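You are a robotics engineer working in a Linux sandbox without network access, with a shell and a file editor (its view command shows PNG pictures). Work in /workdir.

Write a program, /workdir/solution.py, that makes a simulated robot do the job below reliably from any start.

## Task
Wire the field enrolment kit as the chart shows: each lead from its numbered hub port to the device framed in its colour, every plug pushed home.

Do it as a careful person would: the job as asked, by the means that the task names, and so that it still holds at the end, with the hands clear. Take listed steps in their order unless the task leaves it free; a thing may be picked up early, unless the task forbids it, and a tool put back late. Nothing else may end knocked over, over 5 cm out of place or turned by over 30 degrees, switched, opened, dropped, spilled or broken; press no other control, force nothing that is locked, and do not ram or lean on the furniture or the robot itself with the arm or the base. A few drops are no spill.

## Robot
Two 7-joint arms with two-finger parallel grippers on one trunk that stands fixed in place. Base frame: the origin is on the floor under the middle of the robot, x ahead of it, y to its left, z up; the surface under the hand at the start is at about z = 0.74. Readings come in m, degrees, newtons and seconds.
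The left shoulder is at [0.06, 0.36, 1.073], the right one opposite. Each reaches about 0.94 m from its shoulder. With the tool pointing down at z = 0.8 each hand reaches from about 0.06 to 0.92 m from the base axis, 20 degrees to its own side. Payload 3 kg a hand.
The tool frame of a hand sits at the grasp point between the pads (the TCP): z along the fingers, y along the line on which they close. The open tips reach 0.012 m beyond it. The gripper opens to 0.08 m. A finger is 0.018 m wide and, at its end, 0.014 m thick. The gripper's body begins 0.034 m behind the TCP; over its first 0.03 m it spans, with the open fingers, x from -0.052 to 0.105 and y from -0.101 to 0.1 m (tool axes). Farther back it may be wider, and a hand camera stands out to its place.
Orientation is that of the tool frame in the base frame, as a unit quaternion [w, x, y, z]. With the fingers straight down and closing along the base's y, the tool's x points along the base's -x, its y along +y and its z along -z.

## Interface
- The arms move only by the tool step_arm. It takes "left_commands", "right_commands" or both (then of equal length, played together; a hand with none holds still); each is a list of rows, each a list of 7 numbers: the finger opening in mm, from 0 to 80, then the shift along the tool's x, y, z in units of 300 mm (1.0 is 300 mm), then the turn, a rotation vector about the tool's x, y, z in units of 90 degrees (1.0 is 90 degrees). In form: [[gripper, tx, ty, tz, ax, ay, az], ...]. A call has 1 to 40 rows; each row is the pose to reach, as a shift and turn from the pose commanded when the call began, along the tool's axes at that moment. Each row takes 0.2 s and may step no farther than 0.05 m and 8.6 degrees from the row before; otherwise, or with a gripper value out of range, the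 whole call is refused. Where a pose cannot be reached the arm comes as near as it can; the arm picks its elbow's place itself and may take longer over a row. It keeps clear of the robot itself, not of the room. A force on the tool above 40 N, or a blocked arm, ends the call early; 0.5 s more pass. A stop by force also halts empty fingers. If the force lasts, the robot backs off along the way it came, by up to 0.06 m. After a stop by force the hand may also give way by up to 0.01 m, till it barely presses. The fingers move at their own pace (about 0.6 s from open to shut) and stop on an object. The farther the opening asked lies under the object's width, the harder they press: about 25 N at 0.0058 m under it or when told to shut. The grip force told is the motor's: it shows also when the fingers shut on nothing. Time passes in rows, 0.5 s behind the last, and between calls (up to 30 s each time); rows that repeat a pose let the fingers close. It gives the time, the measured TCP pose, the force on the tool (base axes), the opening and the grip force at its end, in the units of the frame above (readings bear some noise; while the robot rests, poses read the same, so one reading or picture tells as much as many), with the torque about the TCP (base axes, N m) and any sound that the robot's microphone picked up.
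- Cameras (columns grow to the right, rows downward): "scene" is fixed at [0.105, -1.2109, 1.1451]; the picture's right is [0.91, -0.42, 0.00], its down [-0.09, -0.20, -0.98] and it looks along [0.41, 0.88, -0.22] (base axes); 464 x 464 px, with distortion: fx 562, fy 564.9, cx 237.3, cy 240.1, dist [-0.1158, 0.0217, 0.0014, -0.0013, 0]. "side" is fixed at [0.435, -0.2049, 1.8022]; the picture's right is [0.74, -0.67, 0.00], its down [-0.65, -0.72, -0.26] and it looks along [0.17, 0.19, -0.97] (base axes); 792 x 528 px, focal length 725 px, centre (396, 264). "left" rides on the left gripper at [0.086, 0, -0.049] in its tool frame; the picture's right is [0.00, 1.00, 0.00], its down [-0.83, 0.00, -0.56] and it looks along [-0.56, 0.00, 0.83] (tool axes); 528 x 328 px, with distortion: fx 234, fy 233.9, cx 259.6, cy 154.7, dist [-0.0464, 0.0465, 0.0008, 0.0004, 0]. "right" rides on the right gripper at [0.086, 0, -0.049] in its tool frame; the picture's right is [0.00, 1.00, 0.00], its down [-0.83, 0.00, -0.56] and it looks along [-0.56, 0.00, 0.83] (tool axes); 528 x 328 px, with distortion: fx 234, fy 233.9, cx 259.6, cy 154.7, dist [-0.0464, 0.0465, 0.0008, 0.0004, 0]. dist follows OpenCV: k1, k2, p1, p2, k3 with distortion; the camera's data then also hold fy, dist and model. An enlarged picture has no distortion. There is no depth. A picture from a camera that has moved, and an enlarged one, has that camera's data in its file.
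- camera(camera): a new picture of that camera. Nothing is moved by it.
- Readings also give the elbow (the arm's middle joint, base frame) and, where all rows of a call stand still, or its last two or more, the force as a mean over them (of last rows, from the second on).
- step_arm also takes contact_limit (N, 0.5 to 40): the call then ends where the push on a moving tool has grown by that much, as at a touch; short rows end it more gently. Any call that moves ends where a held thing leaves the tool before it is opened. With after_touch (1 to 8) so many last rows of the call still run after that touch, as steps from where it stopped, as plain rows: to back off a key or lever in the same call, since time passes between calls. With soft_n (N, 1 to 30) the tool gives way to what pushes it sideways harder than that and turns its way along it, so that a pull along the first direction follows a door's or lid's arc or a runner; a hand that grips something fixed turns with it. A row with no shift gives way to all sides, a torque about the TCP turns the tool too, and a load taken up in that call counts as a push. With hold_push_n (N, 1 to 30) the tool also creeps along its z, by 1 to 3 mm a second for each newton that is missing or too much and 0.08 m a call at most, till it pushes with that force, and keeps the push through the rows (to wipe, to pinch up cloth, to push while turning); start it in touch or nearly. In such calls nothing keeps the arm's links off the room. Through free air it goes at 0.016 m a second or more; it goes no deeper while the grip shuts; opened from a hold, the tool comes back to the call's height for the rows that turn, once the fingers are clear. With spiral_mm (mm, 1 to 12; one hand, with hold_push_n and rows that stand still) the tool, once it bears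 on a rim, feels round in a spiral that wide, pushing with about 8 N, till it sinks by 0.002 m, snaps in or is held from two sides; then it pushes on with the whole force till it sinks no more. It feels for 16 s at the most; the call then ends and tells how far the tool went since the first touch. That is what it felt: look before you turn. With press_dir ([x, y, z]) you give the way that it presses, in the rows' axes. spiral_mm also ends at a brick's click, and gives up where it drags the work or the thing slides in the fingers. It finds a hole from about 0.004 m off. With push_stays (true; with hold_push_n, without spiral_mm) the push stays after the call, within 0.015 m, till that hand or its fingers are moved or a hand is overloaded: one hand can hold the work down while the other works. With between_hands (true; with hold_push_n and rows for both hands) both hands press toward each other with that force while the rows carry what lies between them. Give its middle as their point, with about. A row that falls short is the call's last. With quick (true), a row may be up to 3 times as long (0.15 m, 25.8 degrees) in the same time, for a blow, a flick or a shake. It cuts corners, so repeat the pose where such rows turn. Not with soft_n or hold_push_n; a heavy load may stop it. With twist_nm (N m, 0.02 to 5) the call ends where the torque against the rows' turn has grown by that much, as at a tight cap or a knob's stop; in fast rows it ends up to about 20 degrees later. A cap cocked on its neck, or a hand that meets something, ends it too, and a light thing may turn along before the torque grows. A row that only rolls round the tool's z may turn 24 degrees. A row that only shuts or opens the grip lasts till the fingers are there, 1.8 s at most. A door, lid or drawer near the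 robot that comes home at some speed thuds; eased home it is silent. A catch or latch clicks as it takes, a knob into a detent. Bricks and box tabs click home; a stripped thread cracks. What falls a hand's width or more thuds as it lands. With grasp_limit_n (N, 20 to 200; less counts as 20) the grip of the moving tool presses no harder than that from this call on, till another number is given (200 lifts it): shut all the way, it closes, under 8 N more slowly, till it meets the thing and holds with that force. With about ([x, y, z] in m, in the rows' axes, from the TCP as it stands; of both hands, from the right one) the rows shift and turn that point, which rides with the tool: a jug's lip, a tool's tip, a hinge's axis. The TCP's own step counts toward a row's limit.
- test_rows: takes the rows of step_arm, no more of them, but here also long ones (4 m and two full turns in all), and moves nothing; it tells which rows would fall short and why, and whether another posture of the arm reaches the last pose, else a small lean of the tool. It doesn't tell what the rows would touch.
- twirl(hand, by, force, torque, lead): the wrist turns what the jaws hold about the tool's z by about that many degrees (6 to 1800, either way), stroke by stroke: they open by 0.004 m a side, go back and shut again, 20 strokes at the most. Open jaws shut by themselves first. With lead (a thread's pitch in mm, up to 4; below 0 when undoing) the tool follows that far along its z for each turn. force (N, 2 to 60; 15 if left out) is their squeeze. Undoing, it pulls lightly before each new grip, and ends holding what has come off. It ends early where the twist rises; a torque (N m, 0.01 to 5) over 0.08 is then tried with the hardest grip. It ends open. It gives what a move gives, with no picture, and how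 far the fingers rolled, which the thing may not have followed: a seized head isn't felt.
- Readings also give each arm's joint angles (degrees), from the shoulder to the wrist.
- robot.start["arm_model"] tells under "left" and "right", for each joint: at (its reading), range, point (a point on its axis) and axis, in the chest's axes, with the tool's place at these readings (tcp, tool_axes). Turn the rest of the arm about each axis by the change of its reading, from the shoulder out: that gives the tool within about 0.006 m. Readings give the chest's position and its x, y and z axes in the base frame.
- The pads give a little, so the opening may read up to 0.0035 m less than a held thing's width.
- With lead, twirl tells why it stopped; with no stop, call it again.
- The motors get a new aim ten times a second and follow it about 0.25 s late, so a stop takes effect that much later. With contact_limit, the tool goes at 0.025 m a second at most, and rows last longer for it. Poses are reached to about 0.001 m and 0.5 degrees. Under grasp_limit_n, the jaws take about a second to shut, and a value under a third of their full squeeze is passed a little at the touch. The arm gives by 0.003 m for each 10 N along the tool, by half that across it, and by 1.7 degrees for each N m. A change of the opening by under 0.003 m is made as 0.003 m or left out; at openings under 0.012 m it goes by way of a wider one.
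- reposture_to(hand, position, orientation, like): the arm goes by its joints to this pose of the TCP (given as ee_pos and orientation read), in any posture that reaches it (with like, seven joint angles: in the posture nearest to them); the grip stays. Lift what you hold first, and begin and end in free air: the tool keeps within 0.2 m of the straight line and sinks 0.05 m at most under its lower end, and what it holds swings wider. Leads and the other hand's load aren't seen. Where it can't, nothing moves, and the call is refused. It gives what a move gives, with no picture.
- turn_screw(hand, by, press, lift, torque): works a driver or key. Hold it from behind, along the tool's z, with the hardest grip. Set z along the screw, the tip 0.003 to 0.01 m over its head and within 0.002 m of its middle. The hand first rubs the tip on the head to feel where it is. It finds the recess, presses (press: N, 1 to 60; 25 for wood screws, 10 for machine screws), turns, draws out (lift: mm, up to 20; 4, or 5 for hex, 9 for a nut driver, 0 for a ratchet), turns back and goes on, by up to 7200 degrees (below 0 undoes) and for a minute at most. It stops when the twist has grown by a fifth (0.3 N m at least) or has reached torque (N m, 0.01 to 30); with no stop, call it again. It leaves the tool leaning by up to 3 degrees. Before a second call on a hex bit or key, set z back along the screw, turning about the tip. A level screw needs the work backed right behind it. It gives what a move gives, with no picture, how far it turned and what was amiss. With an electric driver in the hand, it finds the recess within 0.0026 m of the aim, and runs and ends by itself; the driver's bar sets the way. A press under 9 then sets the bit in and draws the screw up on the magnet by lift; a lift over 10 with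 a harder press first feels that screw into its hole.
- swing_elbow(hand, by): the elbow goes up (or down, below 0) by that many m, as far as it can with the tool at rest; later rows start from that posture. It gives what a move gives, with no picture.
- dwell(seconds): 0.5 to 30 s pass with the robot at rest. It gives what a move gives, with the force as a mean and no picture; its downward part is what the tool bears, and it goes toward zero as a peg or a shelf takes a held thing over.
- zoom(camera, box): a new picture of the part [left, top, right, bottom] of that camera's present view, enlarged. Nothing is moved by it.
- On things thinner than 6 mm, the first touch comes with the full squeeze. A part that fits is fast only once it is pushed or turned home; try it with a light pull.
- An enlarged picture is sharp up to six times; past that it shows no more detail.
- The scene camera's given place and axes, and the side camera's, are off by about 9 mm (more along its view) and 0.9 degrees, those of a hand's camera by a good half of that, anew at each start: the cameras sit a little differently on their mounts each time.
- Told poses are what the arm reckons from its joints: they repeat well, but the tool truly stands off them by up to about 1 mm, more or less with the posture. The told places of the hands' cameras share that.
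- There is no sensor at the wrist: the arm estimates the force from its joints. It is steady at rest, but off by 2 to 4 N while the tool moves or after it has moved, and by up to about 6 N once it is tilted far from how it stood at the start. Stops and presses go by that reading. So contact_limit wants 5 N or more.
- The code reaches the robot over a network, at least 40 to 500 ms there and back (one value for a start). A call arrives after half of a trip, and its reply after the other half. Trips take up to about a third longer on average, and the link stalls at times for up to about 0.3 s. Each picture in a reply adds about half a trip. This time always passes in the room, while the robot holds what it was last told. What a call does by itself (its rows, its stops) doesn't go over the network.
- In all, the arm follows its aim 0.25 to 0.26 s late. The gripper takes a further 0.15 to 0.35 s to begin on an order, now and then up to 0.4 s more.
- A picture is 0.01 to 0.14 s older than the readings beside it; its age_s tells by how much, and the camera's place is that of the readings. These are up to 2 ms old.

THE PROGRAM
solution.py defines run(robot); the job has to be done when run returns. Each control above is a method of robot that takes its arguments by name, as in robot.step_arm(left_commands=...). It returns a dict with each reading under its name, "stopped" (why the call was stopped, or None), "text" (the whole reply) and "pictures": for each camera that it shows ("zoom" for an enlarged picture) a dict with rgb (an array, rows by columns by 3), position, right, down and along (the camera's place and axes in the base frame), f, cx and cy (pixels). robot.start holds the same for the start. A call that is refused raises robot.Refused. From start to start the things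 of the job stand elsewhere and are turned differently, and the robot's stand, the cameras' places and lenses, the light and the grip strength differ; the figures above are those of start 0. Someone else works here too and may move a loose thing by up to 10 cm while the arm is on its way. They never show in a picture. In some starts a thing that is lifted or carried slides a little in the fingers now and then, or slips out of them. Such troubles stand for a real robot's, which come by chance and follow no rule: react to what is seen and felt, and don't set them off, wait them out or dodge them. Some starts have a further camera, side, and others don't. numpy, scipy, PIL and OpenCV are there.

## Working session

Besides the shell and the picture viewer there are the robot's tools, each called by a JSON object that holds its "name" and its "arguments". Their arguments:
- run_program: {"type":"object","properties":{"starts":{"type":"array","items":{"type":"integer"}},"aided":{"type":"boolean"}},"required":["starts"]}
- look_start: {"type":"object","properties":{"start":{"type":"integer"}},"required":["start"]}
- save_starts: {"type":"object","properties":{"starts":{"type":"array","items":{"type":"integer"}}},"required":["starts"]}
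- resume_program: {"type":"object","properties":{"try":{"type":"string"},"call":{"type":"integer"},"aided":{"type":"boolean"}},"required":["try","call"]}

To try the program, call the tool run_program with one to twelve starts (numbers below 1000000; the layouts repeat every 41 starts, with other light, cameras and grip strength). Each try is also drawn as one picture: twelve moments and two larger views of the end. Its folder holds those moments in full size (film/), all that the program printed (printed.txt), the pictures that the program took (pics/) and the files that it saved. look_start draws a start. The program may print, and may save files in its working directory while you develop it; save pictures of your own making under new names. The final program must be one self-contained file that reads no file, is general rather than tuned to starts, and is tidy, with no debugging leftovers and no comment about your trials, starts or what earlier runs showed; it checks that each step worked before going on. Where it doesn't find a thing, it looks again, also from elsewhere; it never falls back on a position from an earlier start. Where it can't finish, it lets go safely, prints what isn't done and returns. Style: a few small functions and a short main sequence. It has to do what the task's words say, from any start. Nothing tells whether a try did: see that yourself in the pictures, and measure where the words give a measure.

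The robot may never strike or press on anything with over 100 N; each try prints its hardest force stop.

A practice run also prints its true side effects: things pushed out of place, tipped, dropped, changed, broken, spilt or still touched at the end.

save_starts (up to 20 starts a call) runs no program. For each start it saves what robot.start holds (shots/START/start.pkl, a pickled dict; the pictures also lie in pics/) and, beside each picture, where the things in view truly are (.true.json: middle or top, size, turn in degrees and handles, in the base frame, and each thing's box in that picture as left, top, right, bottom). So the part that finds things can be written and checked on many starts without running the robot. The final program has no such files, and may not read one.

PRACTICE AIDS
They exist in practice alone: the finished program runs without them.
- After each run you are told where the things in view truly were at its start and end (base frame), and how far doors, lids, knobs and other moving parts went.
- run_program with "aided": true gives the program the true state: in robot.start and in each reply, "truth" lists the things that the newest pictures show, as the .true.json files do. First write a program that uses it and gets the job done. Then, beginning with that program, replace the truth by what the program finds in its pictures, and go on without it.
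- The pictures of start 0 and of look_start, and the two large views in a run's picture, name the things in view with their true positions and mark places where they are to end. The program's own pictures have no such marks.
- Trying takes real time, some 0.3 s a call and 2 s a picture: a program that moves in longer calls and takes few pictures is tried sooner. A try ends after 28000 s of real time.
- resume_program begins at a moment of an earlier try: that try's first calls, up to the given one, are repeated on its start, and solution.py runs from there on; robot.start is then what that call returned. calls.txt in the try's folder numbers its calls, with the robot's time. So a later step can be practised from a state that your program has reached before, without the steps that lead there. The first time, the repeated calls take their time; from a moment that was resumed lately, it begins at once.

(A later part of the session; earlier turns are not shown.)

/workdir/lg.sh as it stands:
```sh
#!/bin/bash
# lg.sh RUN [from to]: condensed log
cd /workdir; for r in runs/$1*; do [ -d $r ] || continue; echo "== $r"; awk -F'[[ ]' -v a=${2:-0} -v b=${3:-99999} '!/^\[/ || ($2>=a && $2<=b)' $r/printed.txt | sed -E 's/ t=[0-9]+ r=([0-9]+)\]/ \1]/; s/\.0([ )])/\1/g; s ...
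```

{"name": "run_program", "arguments": {"starts": [3,11,16,13,10,4]}}

```text
start 3: the program ran to its end; ended at 158 s after 74 calls; force stops 0; side effects: none; picture: runs/020_start3/film.png
truly, at the start (base frame, m): red lead middle [0.55, 0.051, 0.743]; red plug middle [0.549, 0.323, 0.746], turned -4.0 degrees; red plug middle [0.549, -0.222, 0.746], turned 180.0 degrees; green lead middle [0.461, 0.057, 0.743]; green plug middle [0.466, 0.33, 0.745], turned -1.0 degrees; green plug middle [0.457, -0.215, 0.745], turned 179.0 degrees; orange lead middle [0.638, -0.022, 0.743]; orange plug middle [0.623, 0.25, 0.745], turned 1.0 degrees; orange plug middle [0.662, -0.294, 0.745], turned -175.0 degrees; yellow lead middle [0.598, 0.078, 0.743]; yellow plug middle [0.611, 0.35, 0.745], turned -3.0 degrees; yellow plug middle [0.586, -0.194, 0.745], turned 177.0 degrees; white lead middle [0.672, 0.145, 0.743]; white plug middle [0.682, 0.418, 0.745], turned -2.0 degrees; white plug middle [0.663, -0.127, 0.745], turned 178.0 degrees; blue lead middle [0.72, 0.078, 0.743]
truly, at the end (base frame, m): red lead middle [0.548, 0.051, 0.743]; red plug middle [0.532, 0.323, 0.746], turned 2.0 degrees; red plug middle [0.549, -0.222, 0.746], turned 180.0 degrees; green lead middle [0.461, 0.057, 0.743]; green plug middle [0.466, 0.33, 0.745], turned -1.0 degrees; green plug middle [0.457, -0.215, 0.745], turned 179.0 degrees; orange lead middle [0.607, -0.023, 0.743]; orange plug middle [0.609, 0.249, 0.745], turned 0.0 degrees; orange plug middle [0.607, -0.294, 0.745], turned -177.0 degrees; yellow lead middle [0.588, 0.078, 0.743]; yellow plug middle [0.575, 0.349, 0.745], turned -2.0 degrees; yellow plug middle [0.586, -0.194, 0.745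], turned 177.0 degrees; white lead middle [0.626, 0.145, 0.743]; white plug middle [0.613, 0.415, 0.745], turned -2.0 degrees; white plug middle [0.61, -0.126, 0.745], turned 176.0 degrees; blue lead middle [0.72, 0.078, 0.743]
[11 t=17 r=20] calibrate -> ('left', True, array([ 0.7343,  0.0496,  0.7395, -0.0054]), array([-0.0014, -0.0032, -0.0105,  0.0536, -0.0196, -0.2373]))
[22 t=38 r=42] calibrate -> ('right', True, array([0.7342, 0.0504, 0.7401, 0.0065]), array([-0.0001,  0.002 ,  0.0026, -0.2001, -0.1667, -0.2875]))
[24 t=41 r=46] read_chart -> ['red', 'orange', 'white', 'green', 'yellow', 'purple', 'blue']
[30 t=57 r=65] find_devices -> {'orange': 197.6, 'green': 278.5, 'red': 360.1, 'yellow': -197.4, 'white': -277.3, 'blue': -357.2, 'purple': -437.0}
[34 t=65 r=74] survey -> 14: blu(-14 301 89 0.94) whi(-50 370 84 0.93) ora(-111 198 90 0.94) yel(-124 298 86 0.89) pur(-165 346 94 0.96) red(-185 273 85 0.80) gre(-269 280 90 0.97) blu(-9 -244 -84 0.75) whi(-70 -177 -92 0.93) ora(-72 -344 -82 0.97) yel(-149 -245 -90 0.99) red(-186 -272 -90 0.99) pur(-213 -189 -81 1.00) gre(-279 -266 -93 1.00)
[34 t=65 r=74] hub_order -> ('blue', 'white', 'orange', 'yellow', 'red', 'purple', 'green')
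[34 t=65 r=75] hook (-119.3 266.0 -156.0)
[36 t=72 r=82]      l to (-116.2 266.0 14.7 0.0 25.0 0.0) at (-116.4 266.1 15.1 -0.1 25.1 -0.1) F [ 1.  2. -1.] op 0.0 
[37 t=74 r=90] hook (-69.7 -311.9 -120.0)
[39 t=80 r=98]      r to (-66.6 -311.9 14.7 0.0 25.0 0.0) at (-66.0 -311.9 16.1 -0.2 25.3 -0.2) F [2. 1. 5.] op 0.0 
[44 t=89 r=112] survey -> 14: yel(-159 298 87 0.74) pur(-166 347 84 0.98) ora(-127 -345 -96 1.00)
[44 t=89 r=113] hook (-181.5 240.8 -197.5)
[46 t=97 r=122]      l to (-178.4 240.8 14.7 0.0 25.0 0.0) at (-178.4 240.8 15.1 0.1 25.0 -0.0) F [ 2.  3. -0.] op 0.0 
[47 t=99 r=130] hook (-63.5 -144.6 -120.0)
[50 t=109 r=141]      r to (-60.4 -144.6 14.7 0.0 25.0 0.0) at (-60.5 -144.0 15.4 -0.0 25.0 0.0) F [0. 0. 0.] op 0.0 
[55 t=119 r=160] survey -> 14: whi(-50 366 85 0.93) red(-203 272 93 0.76) whi(-123 -177 -94 0.94) ora(-128 -344 -87 0.99)
[55 t=119 r=161] hook (-103.8 165.0 -120.0)
[58 t=129 r=172]      l to (-100.7 165.0 14.7 0.0 25.0 0.0) at (-100.8 165.5 15.0 0.1 25.2 0.2) F [-0.  3.  3.] op 0.0 
[63 t=138 r=186] survey -> 14: ora(-125 198 90 0.93)
[63 t=138 r=186] hook (-46.0 333.8 -120.0)
[65 t=145 r=192]      l to (-42.9 333.8 14.7 0.0 25.0 0.0) at (-42.5 333.7 15.0 0.2 25.1 -0.3) F [1. 3. 1.] op 0.0 
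[70 t=153 r=207] survey -> 14: whi(-120 368 86 0.97)
[74 t=157 r=213] survey -> 14: 
[74 t=157 r=214] HARD blu(-15 300 87 0.94) None
[74 t=157 r=214] HARD blu(-12 -245 -90 0.76) None

start 11: the program ran to its end; ended at 319 s after 135 calls; force stops 0; side effects: none; picture: runs/020_start11/film.png
truly, at the start (base frame, m): red lead middle [0.421, 0.404, 0.743]; red plug middle [0.397, 0.676, 0.746], turned 5.0 degrees; red plug middle [0.444, 0.132, 0.746], turned -175.0 degrees; green lead middle [0.307, 0.486, 0.743]; green plug middle [0.31, 0.758, 0.745], turned 3.0 degrees; green plug middle [0.297, 0.213, 0.745], turned 178.0 degrees; orange lead middle [0.565, 0.398, 0.743]; orange plug middle [0.562, 0.67, 0.745], turned 1.0 degrees; orange plug middle [0.568, 0.125, 0.745], turned -179.0 degrees; yellow lead middle [0.516, 0.573, 0.743]; yellow plug middle [0.471, 0.841, 0.745], turned 7.0 degrees; yellow plug middle [0.553, 0.303, 0.745], turned -173.0 degrees; white lead middle [0.494, 0.472, 0.745]; white plug middle [0.521, 0.742, 0.745], turned 1.0 degrees; white plug middle [0.463, 0.202, 0.745], turned 179.0 degrees; blue lead middle [0.494, 0.402, 0.743]
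truly, at the end (base frame, m): red lead middle [0.38, 0.403, 0.743]; red plug middle [0.377, 0.675, 0.746], turned -1.0 degrees; red plug middle [0.38, 0.131, 0.746], turned -173.0 degrees; green lead middle [0.307, 0.486, 0.743]; green plug middle [0.31, 0.758, 0.745], turned 3.0 degrees; green plug middle [0.297, 0.213, 0.745], turned 178.0 degrees; orange lead middle [0.469, 0.393, 0.743]; orange plug middle [0.464, 0.665, 0.745], turned -3.0 degrees; orange plug middle [0.461, 0.122, 0.745], turned 179.0 degrees; yellow lead middle [0.459, 0.57, 0.743]; yellow plug middle [0.465, 0.842, 0.745], turned -10.0 degrees; yellow plug middle [0.461, 0.299, 0.745], turned 173.0 degrees; white lead middle [0.45, 0.474, 0.745]; white plug middle [0.462, 0.745, 0.745], turned -6.0 degrees; white plug middle [0.42, 0.204, 0.745], turned 169.0 degrees; blue lead middle [0.446, 0.408, 0.743]
8 -312.7 15.5 0.1 25.0 -0.0) F [-1.  0.  0.] op 0.0 
[82 t=192 r=270] unwind left J[128,40,-118,141,34,80,-14] J[19,-32,-1,160,0,53,19]
[84 t=195 r=275] survey -> 14: yel(-120 337 76 0.77) whi(-124 252 94 0.84) yel(-32 -192 -81 0.92) red(-205 -369 -82 0.99)
[84 t=195 r=275] hook (-29.6 -159.8 -120.0)
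[86 t=203 r=285]      l to (-26.5 -159.8 14.7 0.0 25.0 0.0) at (-26.0 -159.3 16.3 -0.1 25.3 0.0) F [-1.  1.  5.] op 0.0 
[87 t=205 r=296]       > left hand out of reach, approached as far as the arm can: row 5 (row 5: joint 6 at its end (1 is at the shoulder); short by 0.005 m and 0.0 degrees)
[88 t=206 r=299]       > left hand out of reach, approached as far as the arm can: row 4 (row 4: the arm can't take that pose from this posture; short by 0.025 m and 5.0 degre
[90 t=212 r=304] unwind left J[27,2,-16,163,28,-8,-17] J[3,-36,2,163,1,53,4]
[94 t=218 r=312] survey -> 14: whi(-123 245 93 0.82) yel(-106 -195 -93 0.85)
[94 t=218 r=313] hook (-95.9 -162.8 -120.0)
[96 t=226 r=322]      l to (-92.8 -162.8 14.7 0.0 25.0 0.0) at (-93.1 -162.9 14.8 -0.2 25.2 0.0) F [-1.  0.  1.] op 0.0 
[101 t=238 r=345] unwind left J[121,48,-114,140,40,85,-19] J[19,-32,-1,160,0,53,20]
[103 t=242 r=349] survey -> 14: whi(-123 253 95 0.84) yel(-125 -196 -94 0.85) whi(-164 -296 -98 0.93) blu(-171 -360 -107 0.98)
[103 t=242 r=349] hook (-17.5 -261.9 -120.0)
[105 t=249 r=358]      l to (-14.4 -261.9 14.7 0.0 25.0 0.0) at (-14.0 -262.2 14.7 -0.2 25.1 0.0) F [-2.  0.  1.] op 0.0 
[110 t=262 r=379] unwind left J[133,34,-122,142,30,77,-10] J[19,-33,-1,160,0,52,19]
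[112 t=266 r=384] survey -> 14: ora(-22 155 83 0.97) whi(-122 245 89 0.84) ora(-57 -357 -51 0.99)
[112 t=266 r=384] hook (-29.9 52.6 -120.0)
[114 t=272 r=391]      l to (-26.8 52.6 14.7 0.0 25.0 0.0) at (-26.9 52.7 15.0 0.0 24.6 0.1) F [-1.  1.  1.] op 0.0 
[115 t=275 r=405] hook (-66.1 -325.8 -120.0)
[117 t=280 r=412]      l to (-63.0 -325.8 14.7 0.0 25.0 0.0) at (-64.0 -325.2 14.7 -0.1 25.0 -0.1) F [-2.  1.  3.] op 0.0 
[122 t=293 r=430] unwind left J[128,39,-119,141,34,80,-13] J[19,-32,0,160,-1,53,20]
[124 t=297 r=434] survey -> 14: ora(-60 156 60 0.97) ora(-124 -378 -89 0.97)
[124 t=297 r=435] hook (-66.3 120.7 -120.0)
[126 t=303 r=441]      l to (-63.2 120.7 14.7 0.0 25.0 0.0) at (-62.8 120.6 14.9 0.0 25.0 0.1) F [-2. -0.  2.] op 0.0 
[131 t=312 r=457] survey -> 14: ora(-120 164 88 0.96)
[135 t=319 r=464] survey -> 14: 
[135 t=319 r=464] HARD red(-208 175 89 0.97) left (-208.5 148.3 14.1 89.0 8.0 -0.0) back 27 spin 0 cost 1.29

start 16: the program ran to its end; ended at 231 s after 111 calls; force stops 0; side effects: none; picture: runs/020_start16/film.png
truly, at the start (base frame, m): red lead middle [0.604, 0.059, 0.743]; red plug middle [0.614, 0.332, 0.746], turned -2.0 degrees; red plug middle [0.594, -0.213, 0.746], turned 178.0 degrees; green lead middle [0.48, -0.172, 0.743]; green plug middle [0.496, 0.1, 0.746], turned -4.0 degrees; green plug middle [0.465, -0.444, 0.745], turned 177.0 degrees; orange lead middle [0.626, -0.09, 0.743]; orange plug middle [0.619, 0.183, 0.745], turned 2.0 degrees; orange plug middle [0.633, -0.362, 0.745], turned -179.0 degrees; yellow lead middle [0.565, -0.069, 0.743]; yellow plug middle [0.571, 0.203, 0.745], turned -1.0 degrees; yellow plug middle [0.558, -0.342, 0.745], turned 179.0 degrees; white lead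 middle [0.689, -0.132, 0.743]; white plug middle [0.677, 0.14, 0.745], turned 2.0 degrees; white plug middle [0.7, -0.404, 0.745], turned -178.0 degrees; blue lead middle [0.708, 0.044, 0.743]
truly, at the end (base frame, m): red lead middle [0.587, 0.06, 0.743]; red plug middle [0.578, 0.333, 0.746], turned 1.0 degrees; red plug middle [0.577, -0.212, 0.746], turned 177.0 degrees; green lead middle [0.48, -0.172, 0.743]; green plug middle [0.496, 0.1, 0.746], turned -4.0 degrees; green plug middle [0.465, -0.444, 0.745], turned 177.0 degrees; orange lead middle [0.599, -0.089, 0.743]; orange plug middle [0.608, 0.183, 0.745], turned -9.0 degrees; orange plug middle [0.599, -0.361, 0.745], turned 179.0 degrees; yellow lead middle [0.555, -0.069, 0.743]; yellow plug middle [0.535, 0.202, 0.745], turned 3.0 degrees; yellow plug middle [0.558, -0.342, 0.745], turned 179.0 degrees; white lead middle [0.608, -0.13, 0.743]; white plug middle [0.613, 0.142, 0.745], turned -7.0 degrees; white plug middle [0.608, -0.403, 0.745], turned 177.0 degrees; blue lead middle [0.639, 0.04, 0.743]
.8 -281.0 14.7 0.0 25.0 0.0) at (-92.7 -281.0 14.8 0.1 25.2 -0.0) F [-1. -1. -0.] op 0.0 
[55 t=107 r=138] survey -> 14: red(-157 381 90 0.87) ora(-123 -313 -88 0.99)
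[55 t=107 r=139] hook (-49.6 157.3 -120.0)
[58 t=116 r=148]      l to (-46.5 157.3 14.7 0.0 25.0 0.0) at (-46.5 156.8 15.2 0.1 25.1 -0.1) F [ 0. -2.  1.] op 0.0 
[59 t=119 r=159] hook (-27.8 -327.5 -120.0)
[61 t=126 r=167]      r to (-24.8 -327.5 14.7 0.0 25.0 0.0) at (-24.0 -327.4 22.6 -0.3 25.1 -0.1) F [-0. -1. -0.] op 0.0 STOP
[62 t=128 r=173]      r to (-42.0 -327.4 21.6) at (-42.5 -327.1 22.4 0.3 25.0 0.2) F [1. 0. 1.] op 0.0 
[67 t=135 r=184] survey -> 14: whi(-114 188 85 0.87) ora(-121 231 79 0.95) whi(-53 -348 -88 0.85)
[67 t=135 r=184] hook (-17.5 367.0 -120.0)
[69 t=140 r=190]      l to (-14.4 367.0 14.7 0.0 25.0 0.0) at (-14.1 366.5 27.5 -0.1 24.8 0.0) F [ 1. -0.  1.] op 0.0 STOP
[70 t=142 r=195]      l to (-32.1 366.5 26.5) at (-32.9 367.1 26.4 -0.0 25.1 -0.1) F [ 0. -1.  2.] op 0.0 
[71 t=143 r=197] hook (-47.1 -316.0 -120.0)
[73 t=148 r=203]      r to (-44.0 -316.0 14.7 0.0 25.0 0.0) at (-44.2 -316.3 14.7 0.0 25.1 0.1) F [-1. -1. -0.] op 0.0 
[78 t=158 r=222] survey -> 14: blu(-24 367 85 0.93) whi(-125 -352 -98 0.86) ora(-133 -310 -101 0.98)
[78 t=158 r=222] hook (-18.2 367.0 -120.0)
[80 t=164 r=230]      l to (-15.1 367.0 14.7 0.0 25.0 0.0) at (-14.7 366.0 20.8 -0.1 24.8 -0.1) F [ 0. -2. -1.] op 0.0 STOP
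[81 t=167 r=237] hook (-29.7 -20.8 -120.0)
[84 t=176 r=248]      r to (-26.7 -20.8 14.7 0.0 25.0 0.0) at (-26.6 -20.5 18.2 -0.1 25.0 -0.2) F [-1. -1.  1.] op 0.0 STOP
[89 t=187 r=271] survey -> 14: blu(-126 344 123 0.93) blu(-39 -160 -47 0.91)
[89 t=187 r=271] hook (-50.0 -124.1 -120.0)
[92 t=196 r=280]      r to (-46.9 -124.1 14.7 0.0 25.0 0.0) at (-46.6 -124.6 14.6 -0.2 25.1 -0.2) F [-0. -0. -1.] op 0.0 
[97 t=206 r=300] survey -> 14: blu(-127 348 122 0.91) blu(-118 -178 -84 0.95) whi(-124 -362 -92 0.83)
[97 t=206 r=300] hook (-107.3 157.7 -120.0)
[100 t=215 r=310]      l to (-104.2 157.7 14.7 0.0 25.0 0.0) at (-103.8 158.1 14.6 0.2 24.8 0.1) F [ 1.  0. -1.] op 0.0 
[105 t=224 r=327] unwind right J[71,-18,-108,126,-22,50,-23] J[-32,3,-7,125,1,52,-39]
[107 t=228 r=331] survey -> 14: whi(-118 191 78 0.85) ora(-127 232 80 0.93)
[111 t=231 r=336] survey -> 14: 
[111 t=231 r=336] HARD red(-157 382 91 0.89) left (-156.8 390.7 14.1 -89.0 8.0 0.0) back -9 spin 180 cost 1.22
[111 t=231 r=337] HARD blu(-126 348 122 0.92) left (-124.7 345.5 17.1 -58.0 8.0 0.0) back 3 spin 180 cost 1.38

start 13: the program ran to its end; ended at 219 s after 109 calls; force stops 0; side effects: none; picture: runs/020_start13/film.png
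truly, at the start (base frame, m): red lead middle [0.484, -0.028, 0.743]; red plug middle [0.478, 0.245, 0.746], turned 1.0 degrees; red plug middle [0.49, -0.301, 0.746], turned -179.0 degrees; green lead middle [0.402, 0.009, 0.743]; green plug middle [0.416, 0.281, 0.745], turned -3.0 degrees; green plug middle [0.389, -0.263, 0.745], turned 177.0 degrees; orange lead middle [0.607, 0.136, 0.744]; orange plug middle [0.552, 0.402, 0.745], turned 11.0 degrees; orange plug middle [0.643, -0.134, 0.745], turned -176.0 degrees; yellow lead middle [0.557, -0.049, 0.743]; yellow plug middle [0.539, 0.223, 0.745], turned 4.0 degrees; yellow plug middle [0.576, -0.32, 0.745], turned -176.0 degrees; white lead middle [0.66, 0.023, 0.743]; white plug middle [0.659, 0.296, 0.745], turned 0.0 degrees; white plug middle [0.66, -0.249, 0.745], turned 179.0 degrees; blue lead middle [0.587, 0.041, 0.743]
truly, at the end (base frame, m): red lead middle [0.477, -0.028, 0.743]; red plug middle [0.47, 0.243, 0.746], turned -8.0 degrees; red plug middle [0.49, -0.3, 0.746], turned -179.0 degrees; green lead middle [0.402, 0.009, 0.743]; green plug middle [0.416, 0.281, 0.745], turned -3.0 degrees; green plug middle [0.389, -0.263, 0.745], turned 177.0 degrees; orange lead middle [0.539, 0.136, 0.744]; orange plug middle [0.531, 0.402, 0.745], turned -16.0 degrees; orange plug middle [0.561, -0.134, 0.745], turned 176.0 degrees; yellow lead middle [0.519, -0.051, 0.743]; yellow plug middle [0.504, 0.217, 0.745], turned 17.0 degrees; yellow plug middle [0.542, -0.314, 0.745], turned -151.0 degrees; white lead middle [0.588, 0.025, 0.743]; white plug middle [0.558, 0.292, 0.745], turned 10.0 degrees; white plug middle [0.558, -0.242, 0.745], turned 173.0 degrees; blue lead middle [0.528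, 0.042, 0.743]
 (-23.7 261.7 14.7 0.0 25.0 0.0) at (-22.6 261.6 26.0 0.4 25.2 0.0) F [-0. -1.  0.] op 0.0 STOP
[47 t=88 r=115]      l to (-40.6 261.6 25.0) at (-41.2 261.5 25.7 0.2 25.3 -0.1) F [ 1. -2.  1.] op 0.0 
[48 t=89 r=117] hook (-82.7 -245.3 -156.0)
[50 t=95 r=124]      r to (-79.6 -245.3 14.7 0.0 25.0 0.0) at (-79.2 -244.7 15.2 0.0 25.1 0.2) F [0. 1. 3.] op 0.0 
[55 t=103 r=142] survey -> 14: whi(-38 252 92 0.83) yel(-133 -364 -60 0.98) blu(-156 -280 -84 0.98)
[55 t=103 r=142] hook (-33.5 219.6 -120.0)
[57 t=109 r=150]      l to (-30.4 219.6 14.7 0.0 25.0 0.0) at (-30.0 219.7 25.9 -0.3 25.0 -0.2) F [-1. -2. -2.] op 0.0 STOP
[58 t=111 r=155]      l to (-48.0 219.7 24.9) at (-48.2 219.9 26.0 -0.4 25.1 -0.1) F [ 2. -1.  2.] op 0.0 
[59 t=112 r=158] hook (-40.9 -141.5 -120.0)
[62 t=120 r=165] unwind right J[90,3,-73,123,8,71,13] J[21,-12,-1,142,0,50,21]
[64 t=125 r=173]      r to (-37.8 -141.5 14.7 0.0 25.0 0.0) at (-37.2 -140.4 15.9 0.1 24.7 -0.0) F [-0.  2.  3.] op 0.0 
[69 t=136 r=193] survey -> 14: whi(-53 244 95 0.82) ora(-124 -182 -93 0.87)
[69 t=136 r=193] hook (-43.6 211.6 -120.0)
[71 t=141 r=200]      l to (-40.5 211.6 14.7 0.0 25.0 0.0) at (-40.7 211.8 15.0 0.1 25.2 0.1) F [-1. -1. -0.] op 0.0 
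[72 t=144 r=206] hook (-17.7 -259.0 -120.0)
[74 t=150 r=213]      r to (-14.6 -259.0 14.7 0.0 25.0 0.0) at (-15.3 -259.1 15.2 -0.1 24.8 -0.2) F [-1.  1. -0.] op 0.0 STOP
[79 t=158 r=230] survey -> 14: whi(-125 242 98 0.83) whi(-125 -292 -96 0.91)
[79 t=158 r=230] hook (-138.8 199.4 -165.0)
[81 t=164 r=237]      l to (-135.7 199.4 14.7 0.0 25.0 0.0) at (-135.6 199.6 15.0 0.1 25.0 -0.1) F [-1. -2. -2.] op 0.0 
[82 t=167 r=245] hook (-150.3 -247.2 -164.7)
[84 t=172 r=251]      r to (-147.2 -247.2 14.7 0.0 25.0 0.0) at (-147.2 -247.2 15.2 0.0 25.1 0.1) F [-0.  1.  3.] op 0.0 
[89 t=180 r=267] survey -> 14: blu(-163 264 86 0.96) yel(-180 166 109 0.99) yel(-142 -364 -61 0.96) blu(-165 -280 -86 0.99)
[89 t=180 r=267] hook (-197.6 122.0 -218.2)
[92 t=188 r=277]      l to (-194.5 122.0 14.7 0.0 25.0 0.0) at (-194.3 121.9 15.1 0.3 24.8 0.1) F [-0. -2. -1.] op 0.0 
[97 t=198 r=290] survey -> 14: red(-209 192 77 0.96)
[97 t=198 r=290] hook (-210.4 153.0 -218.2)
[100 t=207 r=301]      l to (-207.3 153.0 14.7 0.0 25.0 0.0) at (-207.5 152.9 15.1 -0.0 25.0 -0.1) F [-0. -1. -2.] op 0.0 
[105 t=215 r=316] survey -> 14: red(-215 193 82 0.99)
[109 t=219 r=321] survey -> 14: 
[109 t=219 r=321] HARD red(-215 193 82 0.98) left (-213.4 201.9 17.1 -98.0 8.0 0.0) back -9 spin 180 cost 1.47

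start 10: the program ran to its end; ended at 128 s after 66 calls; force stops 0; side effects: none; picture: runs/020_start10/film.png
truly, at the start (base frame, m): red lead middle [0.499, 0.05, 0.743]; red plug middle [0.499, 0.323, 0.746], turned 0.0 degrees; red plug middle [0.499, -0.223, 0.746], turned 180.0 degrees; green lead middle [0.449, 0.155, 0.743]; green plug middle [0.486, 0.425, 0.745], turned -8.0 degrees; green plug middle [0.413, -0.115, 0.745], turned 172.0 degrees; orange lead middle [0.593, 0.133, 0.743]; orange plug middle [0.634, 0.402, 0.745], turned -8.0 degrees; orange plug middle [0.549, -0.136, 0.745], turned 170.0 degrees; yellow lead middle [0.531, 0.05, 0.743]; yellow plug middle [0.531, 0.322, 0.745], turned 0.0 degrees; yellow plug middle [0.531, -0.223, 0.745], turned 180.0 degrees; white lead middle [0.664, 0.015, 0.743]; white plug middle [0.668, 0.288, 0.745], turned -1.0 degrees; white plug middle [0.659, -0.257, 0.745], turned 179.0 degrees; blue lead middle [0.583, -0.027, 0.744]
truly, at the end (base frame, m): red lead middle [0.499, 0.05, 0.743]; red plug middle [0.499, 0.323, 0.746], turned 0.0 degrees; red plug middle [0.499, -0.223, 0.746], turned 180.0 degrees; green lead middle [0.449, 0.155, 0.743]; green plug middle [0.486, 0.425, 0.745], turned -8.0 degrees; green plug middle [0.413, -0.115, 0.745], turned 172.0 degrees; orange lead middle [0.572, 0.135, 0.743]; orange plug middle [0.56, 0.406, 0.745], turned 2.0 degrees; orange plug middle [0.549, -0.136, 0.745], turned 170.0 degrees; yellow lead middle [0.531, 0.05, 0.743]; yellow plug middle [0.531, 0.322, 0.745], turned 0.0 degrees; yellow plug middle [0.531, -0.223, 0.745], turned 180.0 degrees; white lead middle [0.626, 0.009, 0.743]; white plug middle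 [0.668, 0.277, 0.745], turned -2.0 degrees; white plug middle [0.562, -0.254, 0.745], turned 174.0 degrees; blue lead middle [0.572, -0.027, 0.744]
[11 t=15 r=17] calibrate -> ('left', True, array([0.6846, 0.0503, 0.7402, 0.0004]), array([-0.0009,  0.0017,  0.0043, -0.4577, -0.0915,  0.2018]))
[22 t=33 r=40] calibrate -> ('right', True, array([0.6848, 0.0506, 0.74  , 0.    ]), array([-0.0037, -0.0016,  0.0006,  0.1356, -0.3837, -0.3254]))
[24 t=36 r=44] read_chart -> ['red', 'orange', 'white', 'green', 'yellow', 'purple', 'blue']
[30 t=49 r=57] find_devices -> {'orange': 197.3, 'green': 278.3, 'red': 360.0, 'yellow': -197.8, 'white': -277.5, 'blue': -357.3, 'purple': -437.0}
[34 t=55 r=65] survey -> 14: whi(-15 236 87 0.82) ora(-50 351 81 0.93) blu(-95 195 87 0.95) yel(-154 271 90 0.86) red(-185 271 90 0.87) gre(-198 375 82 0.90) pur(-228 248 93 1.00) whi(-23 -308 -88 0.83) blu(-111 -350 -91 0.98) ora(-136 -183 -100 0.80) yel(-154 -273 -89 0.96) red(-185 -273 -90 0.98) pur(-245 -297 -94 1.00) gre(-271 -166 -96 0.94)
[34 t=55 r=65] hub_order -> ('white', 'blue', 'orange', 'yellow', 'red', 'purple', 'green')
[34 t=55 r=66] hook (-88.6 162.7 -120.0)
[37 t=65 r=76]      l to (-85.5 162.7 14.7 0.0 25.0 0.0) at (-85.7 162.6 14.5 0.2 25.0 0.2) F [-1. -0.  0.] op 0.0 
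[38 t=68 r=84] hook (-101.0 -318.4 -120.0)
[40 t=75 r=89]      r to (-97.9 -318.4 14.7 0.0 25.0 0.0) at (-97.1 -318.2 15.2 -0.1 25.1 0.1) F [2. 0. 0.] op 0.0 
[45 t=83 r=102] survey -> 14: whi(-15 242 90 0.84) blu(-126 193 97 0.97) blu(-124 -350 -92 0.96)
[45 t=83 r=103] hook (-47.7 317.3 -120.0)
[47 t=89 r=110]      l to (-44.6 317.3 14.7 0.0 25.0 0.0) at (-44.0 317.1 14.5 -0.0 24.8 -0.2) F [-1. -0.  2.] op 0.0 
[48 t=92 r=118] hook (-17.7 -276.3 -120.0)
[50 t=96 r=123] unwind right J[89,3,-72,123,7,71,14] J[11,-12,10,141,2,50,19]
[52 t=101 r=129]      r to (-14.6 -276.3 14.7 0.0 25.0 0.0) at (-14.5 -276.2 14.9 0.2 25.0 0.1) F [ 0. -1.  0.] op 0.0 
[62 t=120 r=162] survey -> 14: whi(-16 228 86 0.95) ora(-124 355 91 0.98) whi(-121 -311 -95 0.93) blu(-134 -348 -90 0.98)
[66 t=128 r=171] survey -> 14: whi(-121 -306 -91 0.89)
[66 t=128 r=171] HARD red(-185 272 90 0.91) left (-185.0 244.7 14.1 -90.0 8.0 0.0) back 27 spin 180 cost 1.29
[66 t=128 r=171] HARD yel(-154 270 90 0.84) left (-154.0 243.0 14.1 -90.0 8.0 0.0) back 27 spin 180 cost 1.29
[66 t=128 r=171] HARD whi(-16 226 90 0.84) None

start 4: the program ran to its end; ended at 478 s after 244 calls; force stops 0; side effects: ek red lead a on the floor; ek red lead b on the floor; ek green lead a on the floor; ek green lead b on the floor; picture: runs/020_start4/film.png
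truly, at the start (base frame, m): red lead middle [0.601, 0.11, 0.743]; red plug middle [0.598, 0.383, 0.746], turned 1.0 degrees; red plug middle [0.604, -0.163, 0.746], turned -179.0 degrees; green lead middle [0.504, -0.017, 0.743]; green plug middle [0.501, 0.256, 0.745], turned 1.0 degrees; green plug middle [0.507, -0.289, 0.745], turned -179.0 degrees; orange lead middle [0.67, 0.01, 0.743]; orange plug middle [0.669, 0.282, 0.745], turned 0.0 degrees; orange plug middle [0.67, -0.263, 0.745], turned -180.0 degrees; yellow lead middle [0.626, 0.025, 0.743]; yellow plug middle [0.626, 0.298, 0.745], turned 0.0 degrees; yellow plug middle [0.627, -0.247, 0.745], turned -180.0 degrees; white lead middle [0.766, -0.087, 0.743]; white plug middle [0.758, 0.186, 0.745], turned 2.0 degrees; white plug middle [0.774, -0.359, 0.745], turned -178.0 degrees; blue lead middle [0.691, -0.076, 0.743]
truly, at the end (base frame, m): red lead middle [0.257, -0.153, 0.036]; green lead middle [0.387, -0.301, 0.003]; green plug middle [0.472, -0.559, 0.005], turned -164.0 degrees; green plug middle [0.305, -0.041, 0.005], turned 19.0 degrees; orange lead middle [0.558, 0.029, 0.743]; orange plug middle [0.482, 0.289, 0.745], turned 14.0 degrees; orange plug middle [0.593, -0.239, 0.745], turned 178.0 degrees; yellow lead middle [0.537, 0.039, 0.743]; yellow plug middle [0.459, 0.297, 0.745], turned 18.0 degrees; yellow plug middle [0.55, -0.228, 0.745], turned 171.0 degrees; white lead middle [0.68, -0.097, 0.743]; white plug middle [0.741, 0.153, 0.745], turned -40.0 degrees; white plug middle [0.657, -0.363, 0.745], turned 165.0 degrees; blue lead middle [0.649, -0.074, 0.743]; blue plug middle [0.616, 0.195, 0.746], turned 13.0 degrees; blue plug middle [0.596, -0.334, 0.746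], turned 149.0 degrees
[124 t=248 r=423] survey -> 14: whi(-24 188 86 0.90) ora(-283 288 96 0.91) pur(-288 164 113 1.00) red(-293 375 72 0.95) yel(-300 298 96 0.98) gre(-322 251 103 0.99) whi(-12 -360 -90 0.78) ora(-191 -242 -95 0.97) yel(-234 -231 -98 0.97)
[124 t=248 r=423] hook (-287.4 250.1 -309.0)
[126 t=254 r=431]      l to (-284.3 250.1 14.7 0.0 25.0 0.0) at (-284.2 250.6 15.9 0.2 25.2 0.1) F [-1. -1.  3.] op 0.0 
[127 t=256 r=444]       > heard: thud, thud, thud, thud
[127 t=256 r=444] hook (-17.5 -360.0 -120.0)
[129 t=261 r=464]      r to (-14.4 -360.0 14.7 0.0 25.0 0.0) at (-14.1 -360.4 26.3 -0.3 25.0 -0.1) F [0. 2. 1.] op 0.0 STOP
[130 t=263 r=473]      r to (-32.1 -360.4 25.3) at (-32.3 -361.5 24.7 -0.3 25.0 -0.1) F [ 1.  2. -1.] op 0.0 
[143 t=289 r=570] unwind right J[71,-19,-108,126,-23,51,-23] J[-30,3,-9,125,0,52,-39]
[149 t=298 r=603] survey -> 10: pur(-298 164 117 1.00) ora(-304 288 105 0.93) yel(-326 297 106 0.94)
[149 t=298 r=604] hook (-17.8 -359.7 -120.0)
[151 t=304 r=627]      r to (-14.7 -359.7 14.7 0.0 25.0 0.0) at (-14.7 -358.6 26.4 0.2 25.0 0.3) F [-1. -1. -1.] op 0.0 STOP
[152 t=306 r=637]      r to (-32.7 -358.6 25.4) at (-32.5 -359.4 25.3 0.2 25.0 0.3) F [-0.  0. -1.] op 0.0 
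[169 t=335 r=754] survey -> 10: 
[169 t=335 r=754] hook (-18.2 -360.3 -120.0)
[171 t=341 r=776]      r to (-15.1 -360.3 14.7 0.0 25.0 0.0) at (-14.8 -360.4 26.6 -0.1 25.0 0.1) F [-1.  0.  2.] op 0.0 STOP
[172 t=343 r=788]      r to (-32.8 -360.4 25.6) at (-32.8 -360.6 25.8 0.0 25.0 0.2) F [ 0. -0.  7.] op 0.0 
[189 t=372 r=911] survey -> 10: whi(-24 -359 -94 0.92)
[189 t=372 r=911] hook (-18.7 -327.3 -120.0)
[191 t=378 r=932]      r to (-15.6 -327.3 14.7 0.0 25.0 0.0) at (-15.5 -327.7 15.4 -0.0 25.1 -0.1) F [0. 1. 2.] op 0.0 
[208 t=409 r=1057] survey -> 10: whi(-24 177 83 0.91) whi(-125 -357 -96 0.99)
[208 t=409 r=1057] hook (-29.7 17.6 -120.0)
[211 t=418 r=1091]      l to (-26.6 17.6 14.7 0.0 25.0 0.0) at (-26.1 17.6 16.2 -0.1 25.1 0.0) F [-1. -3.  3.] op 0.0 
[228 t=450 r=1214] survey -> 10: whi(-43 152 49 0.95) whi(-127 -363 -104 0.97)
[244 t=478 r=1332] survey -> 10: whi(-41 158 51 0.94)
[244 t=478 r=1333] HARD ora(-304 289 104 0.95) left (-297.5 262.8 17.1 -76.0 8.0 0.0) back 27 spin 180 cost 1.57
[244 t=478 r=1333] HARD yel(-326 296 106 0.95) left (-301.7 224.3 14.1 -69.4 8.0 0.0) back 76 spin 180 cost 3.04
[244 t=478 r=1333] HARD whi(-41 158 51 0.94) None
[244 t=478 r=1333] HARD blu(-187 -332 -121 1.00) right (-185.5 -329.1 14.1 59.0 8.0 -0.0) back 3 spin 180 cost 1.22
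```

```bash
cd /workdir && W=330 ./lg.sh 020_start4 0 130 | grep -E 'survey|hook|thud' ; python3 sv.py 020_start4 2 0.7 2>&1 | tail -1; ls runs/020_start4/s*.pkl | tr '\n' ' '
```

```text
[34 66] survey -> 14: whi(-25 183 87 0.82) blu(-86 196 87 0.94) ora(-116 280 89 0.89) yel(-159 296 90 0.86) red(-187 383 91 0.86) pur(-217 171 86 1.00) gre(-284 256 90 0.99) whi(-7 -363 -88 0.73) blu(-100 -349 -89 0.98) ora(-114 -262 -91 0.98) yel(-158 -247 -89 0.98) red(-181 -161 -89 0.79) pur(-255 -372 -94 1.00) gre(-278 -289 
[34 66] hook (-78.9 163.7 -156)
[38 86] hook (-92.1 -317.3 -156)
[46 108] survey -> 14: ora(-139 273 66 0.85) blu(-153 197 85 0.98) blu(-123 -339 -110 0.97)
[46 108] hook (-165.2 158.9 -180.3)
[50 132] hook (-97.2 -301 -156)
[57 155] survey -> 14: ora(-149 273 67 0.82) blu(-164 195 97 0.98) ora(-155 -253 -110 0.90) yel(-172 -246 -100 0.98) blu(-186 -331 -122 0.98)
[57 155] hook (-178 150.9 -189.7)
[61 176] hook (-157.7 -214.1 -196.3)
[72 216] survey -> 14: whi(-24 188 87 0.95) blu(-168 200 99 0.98) whi(-8 -356 -86 0.71) ora(-193 -251 -119 0.96) red(-196 -161 -101 0.95) yel(-214 -242 -109 0.97)
[72 217] hook (-189.8 -204.6 -234.3)
[79 245] survey -> 14: whi(-25 183 88 0.82) blu(-169 194 101 0.97) whi(-7 -363 -87 0.68) red(-238 -159 -105 0.87) yel(-238 -246 -95 0.99)
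[79 245] hook (-175.6 235.8 -192.3)
[86 277] survey -> 14: whi(-25 193 87 0.82) ora(-167 274 71 0.82) yel(-180 290 79 0.93)
[86 277] hook (-173 235.6 -207.7)
[93 307] survey -> 14: whi(-25 184 87 0.82) ora(-202 276 88 0.83) red(-206 376 67 0.90) yel(-219 293 93 0.87) pur(-227 171 94 1.00)
[93 307] hook (-198.8 236.7 -243)
[100 338] survey -> 14: red(-232 373 63 0.90) ora(-235 281 88 0.76) yel(-251 295 90 0.90) pur(-261 168 106 1.00) ora(-193 -251 -103 0.98)
[100 338] hook (-245.2 239.3 -276)
[107 369] survey -> 14: ora(-258 285 93 0.86) red(-260 374 66 0.93) yel(-275 296 91 0.96) pur(-275 166 109 1.00) gre(-300 255 95 0.98) yel(-236 -237 -102 0.99)
[107 369] hook (-265.7 248.3 -299)
[124 423] survey -> 14: whi(-24 188 86 0.90) ora(-283 288 96 0.91) pur(-288 164 113 1.00) red(-293 375 72 0.95) yel(-300 298 96 0.98) gre(-322 251 103 0.99) whi(-12 -360 -90 0.78) ora(-191 -242 -95 0.97) yel(-234 -231 -98 0.97)
[124 423] hook (-287.4 250.1 -309)
[127 444] > heard: thud, thud, thud, thud
[127 444] hook (-17.5 -360 -120)
runs/020_start4/s034.pkl runs/020_start4/s046.pkl runs/020_start4/s057.pkl runs/020_start4/s072.pkl runs/020_start4/s079.pkl runs/020_start4/s086.pkl runs/020_start4/s093.pkl runs/020_start4/s100.pkl runs/020_start4/s107.pkl runs/020_start4/s124.pkl runs/020_start4/s149.pkl runs/020_start4/s169.pkl runs/020_start4/s189.pkl runs/020_start4/s208.pkl runs/020_start4/s228.pkl runs/020_start4/s244.pkl 
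```

```bash
cd /workdir && python3 sv.py 020_start4 2 0.8 34 46 57 79 93 107 124 244 && cp v/m.png v/a.png
```

```text
(no output)
```

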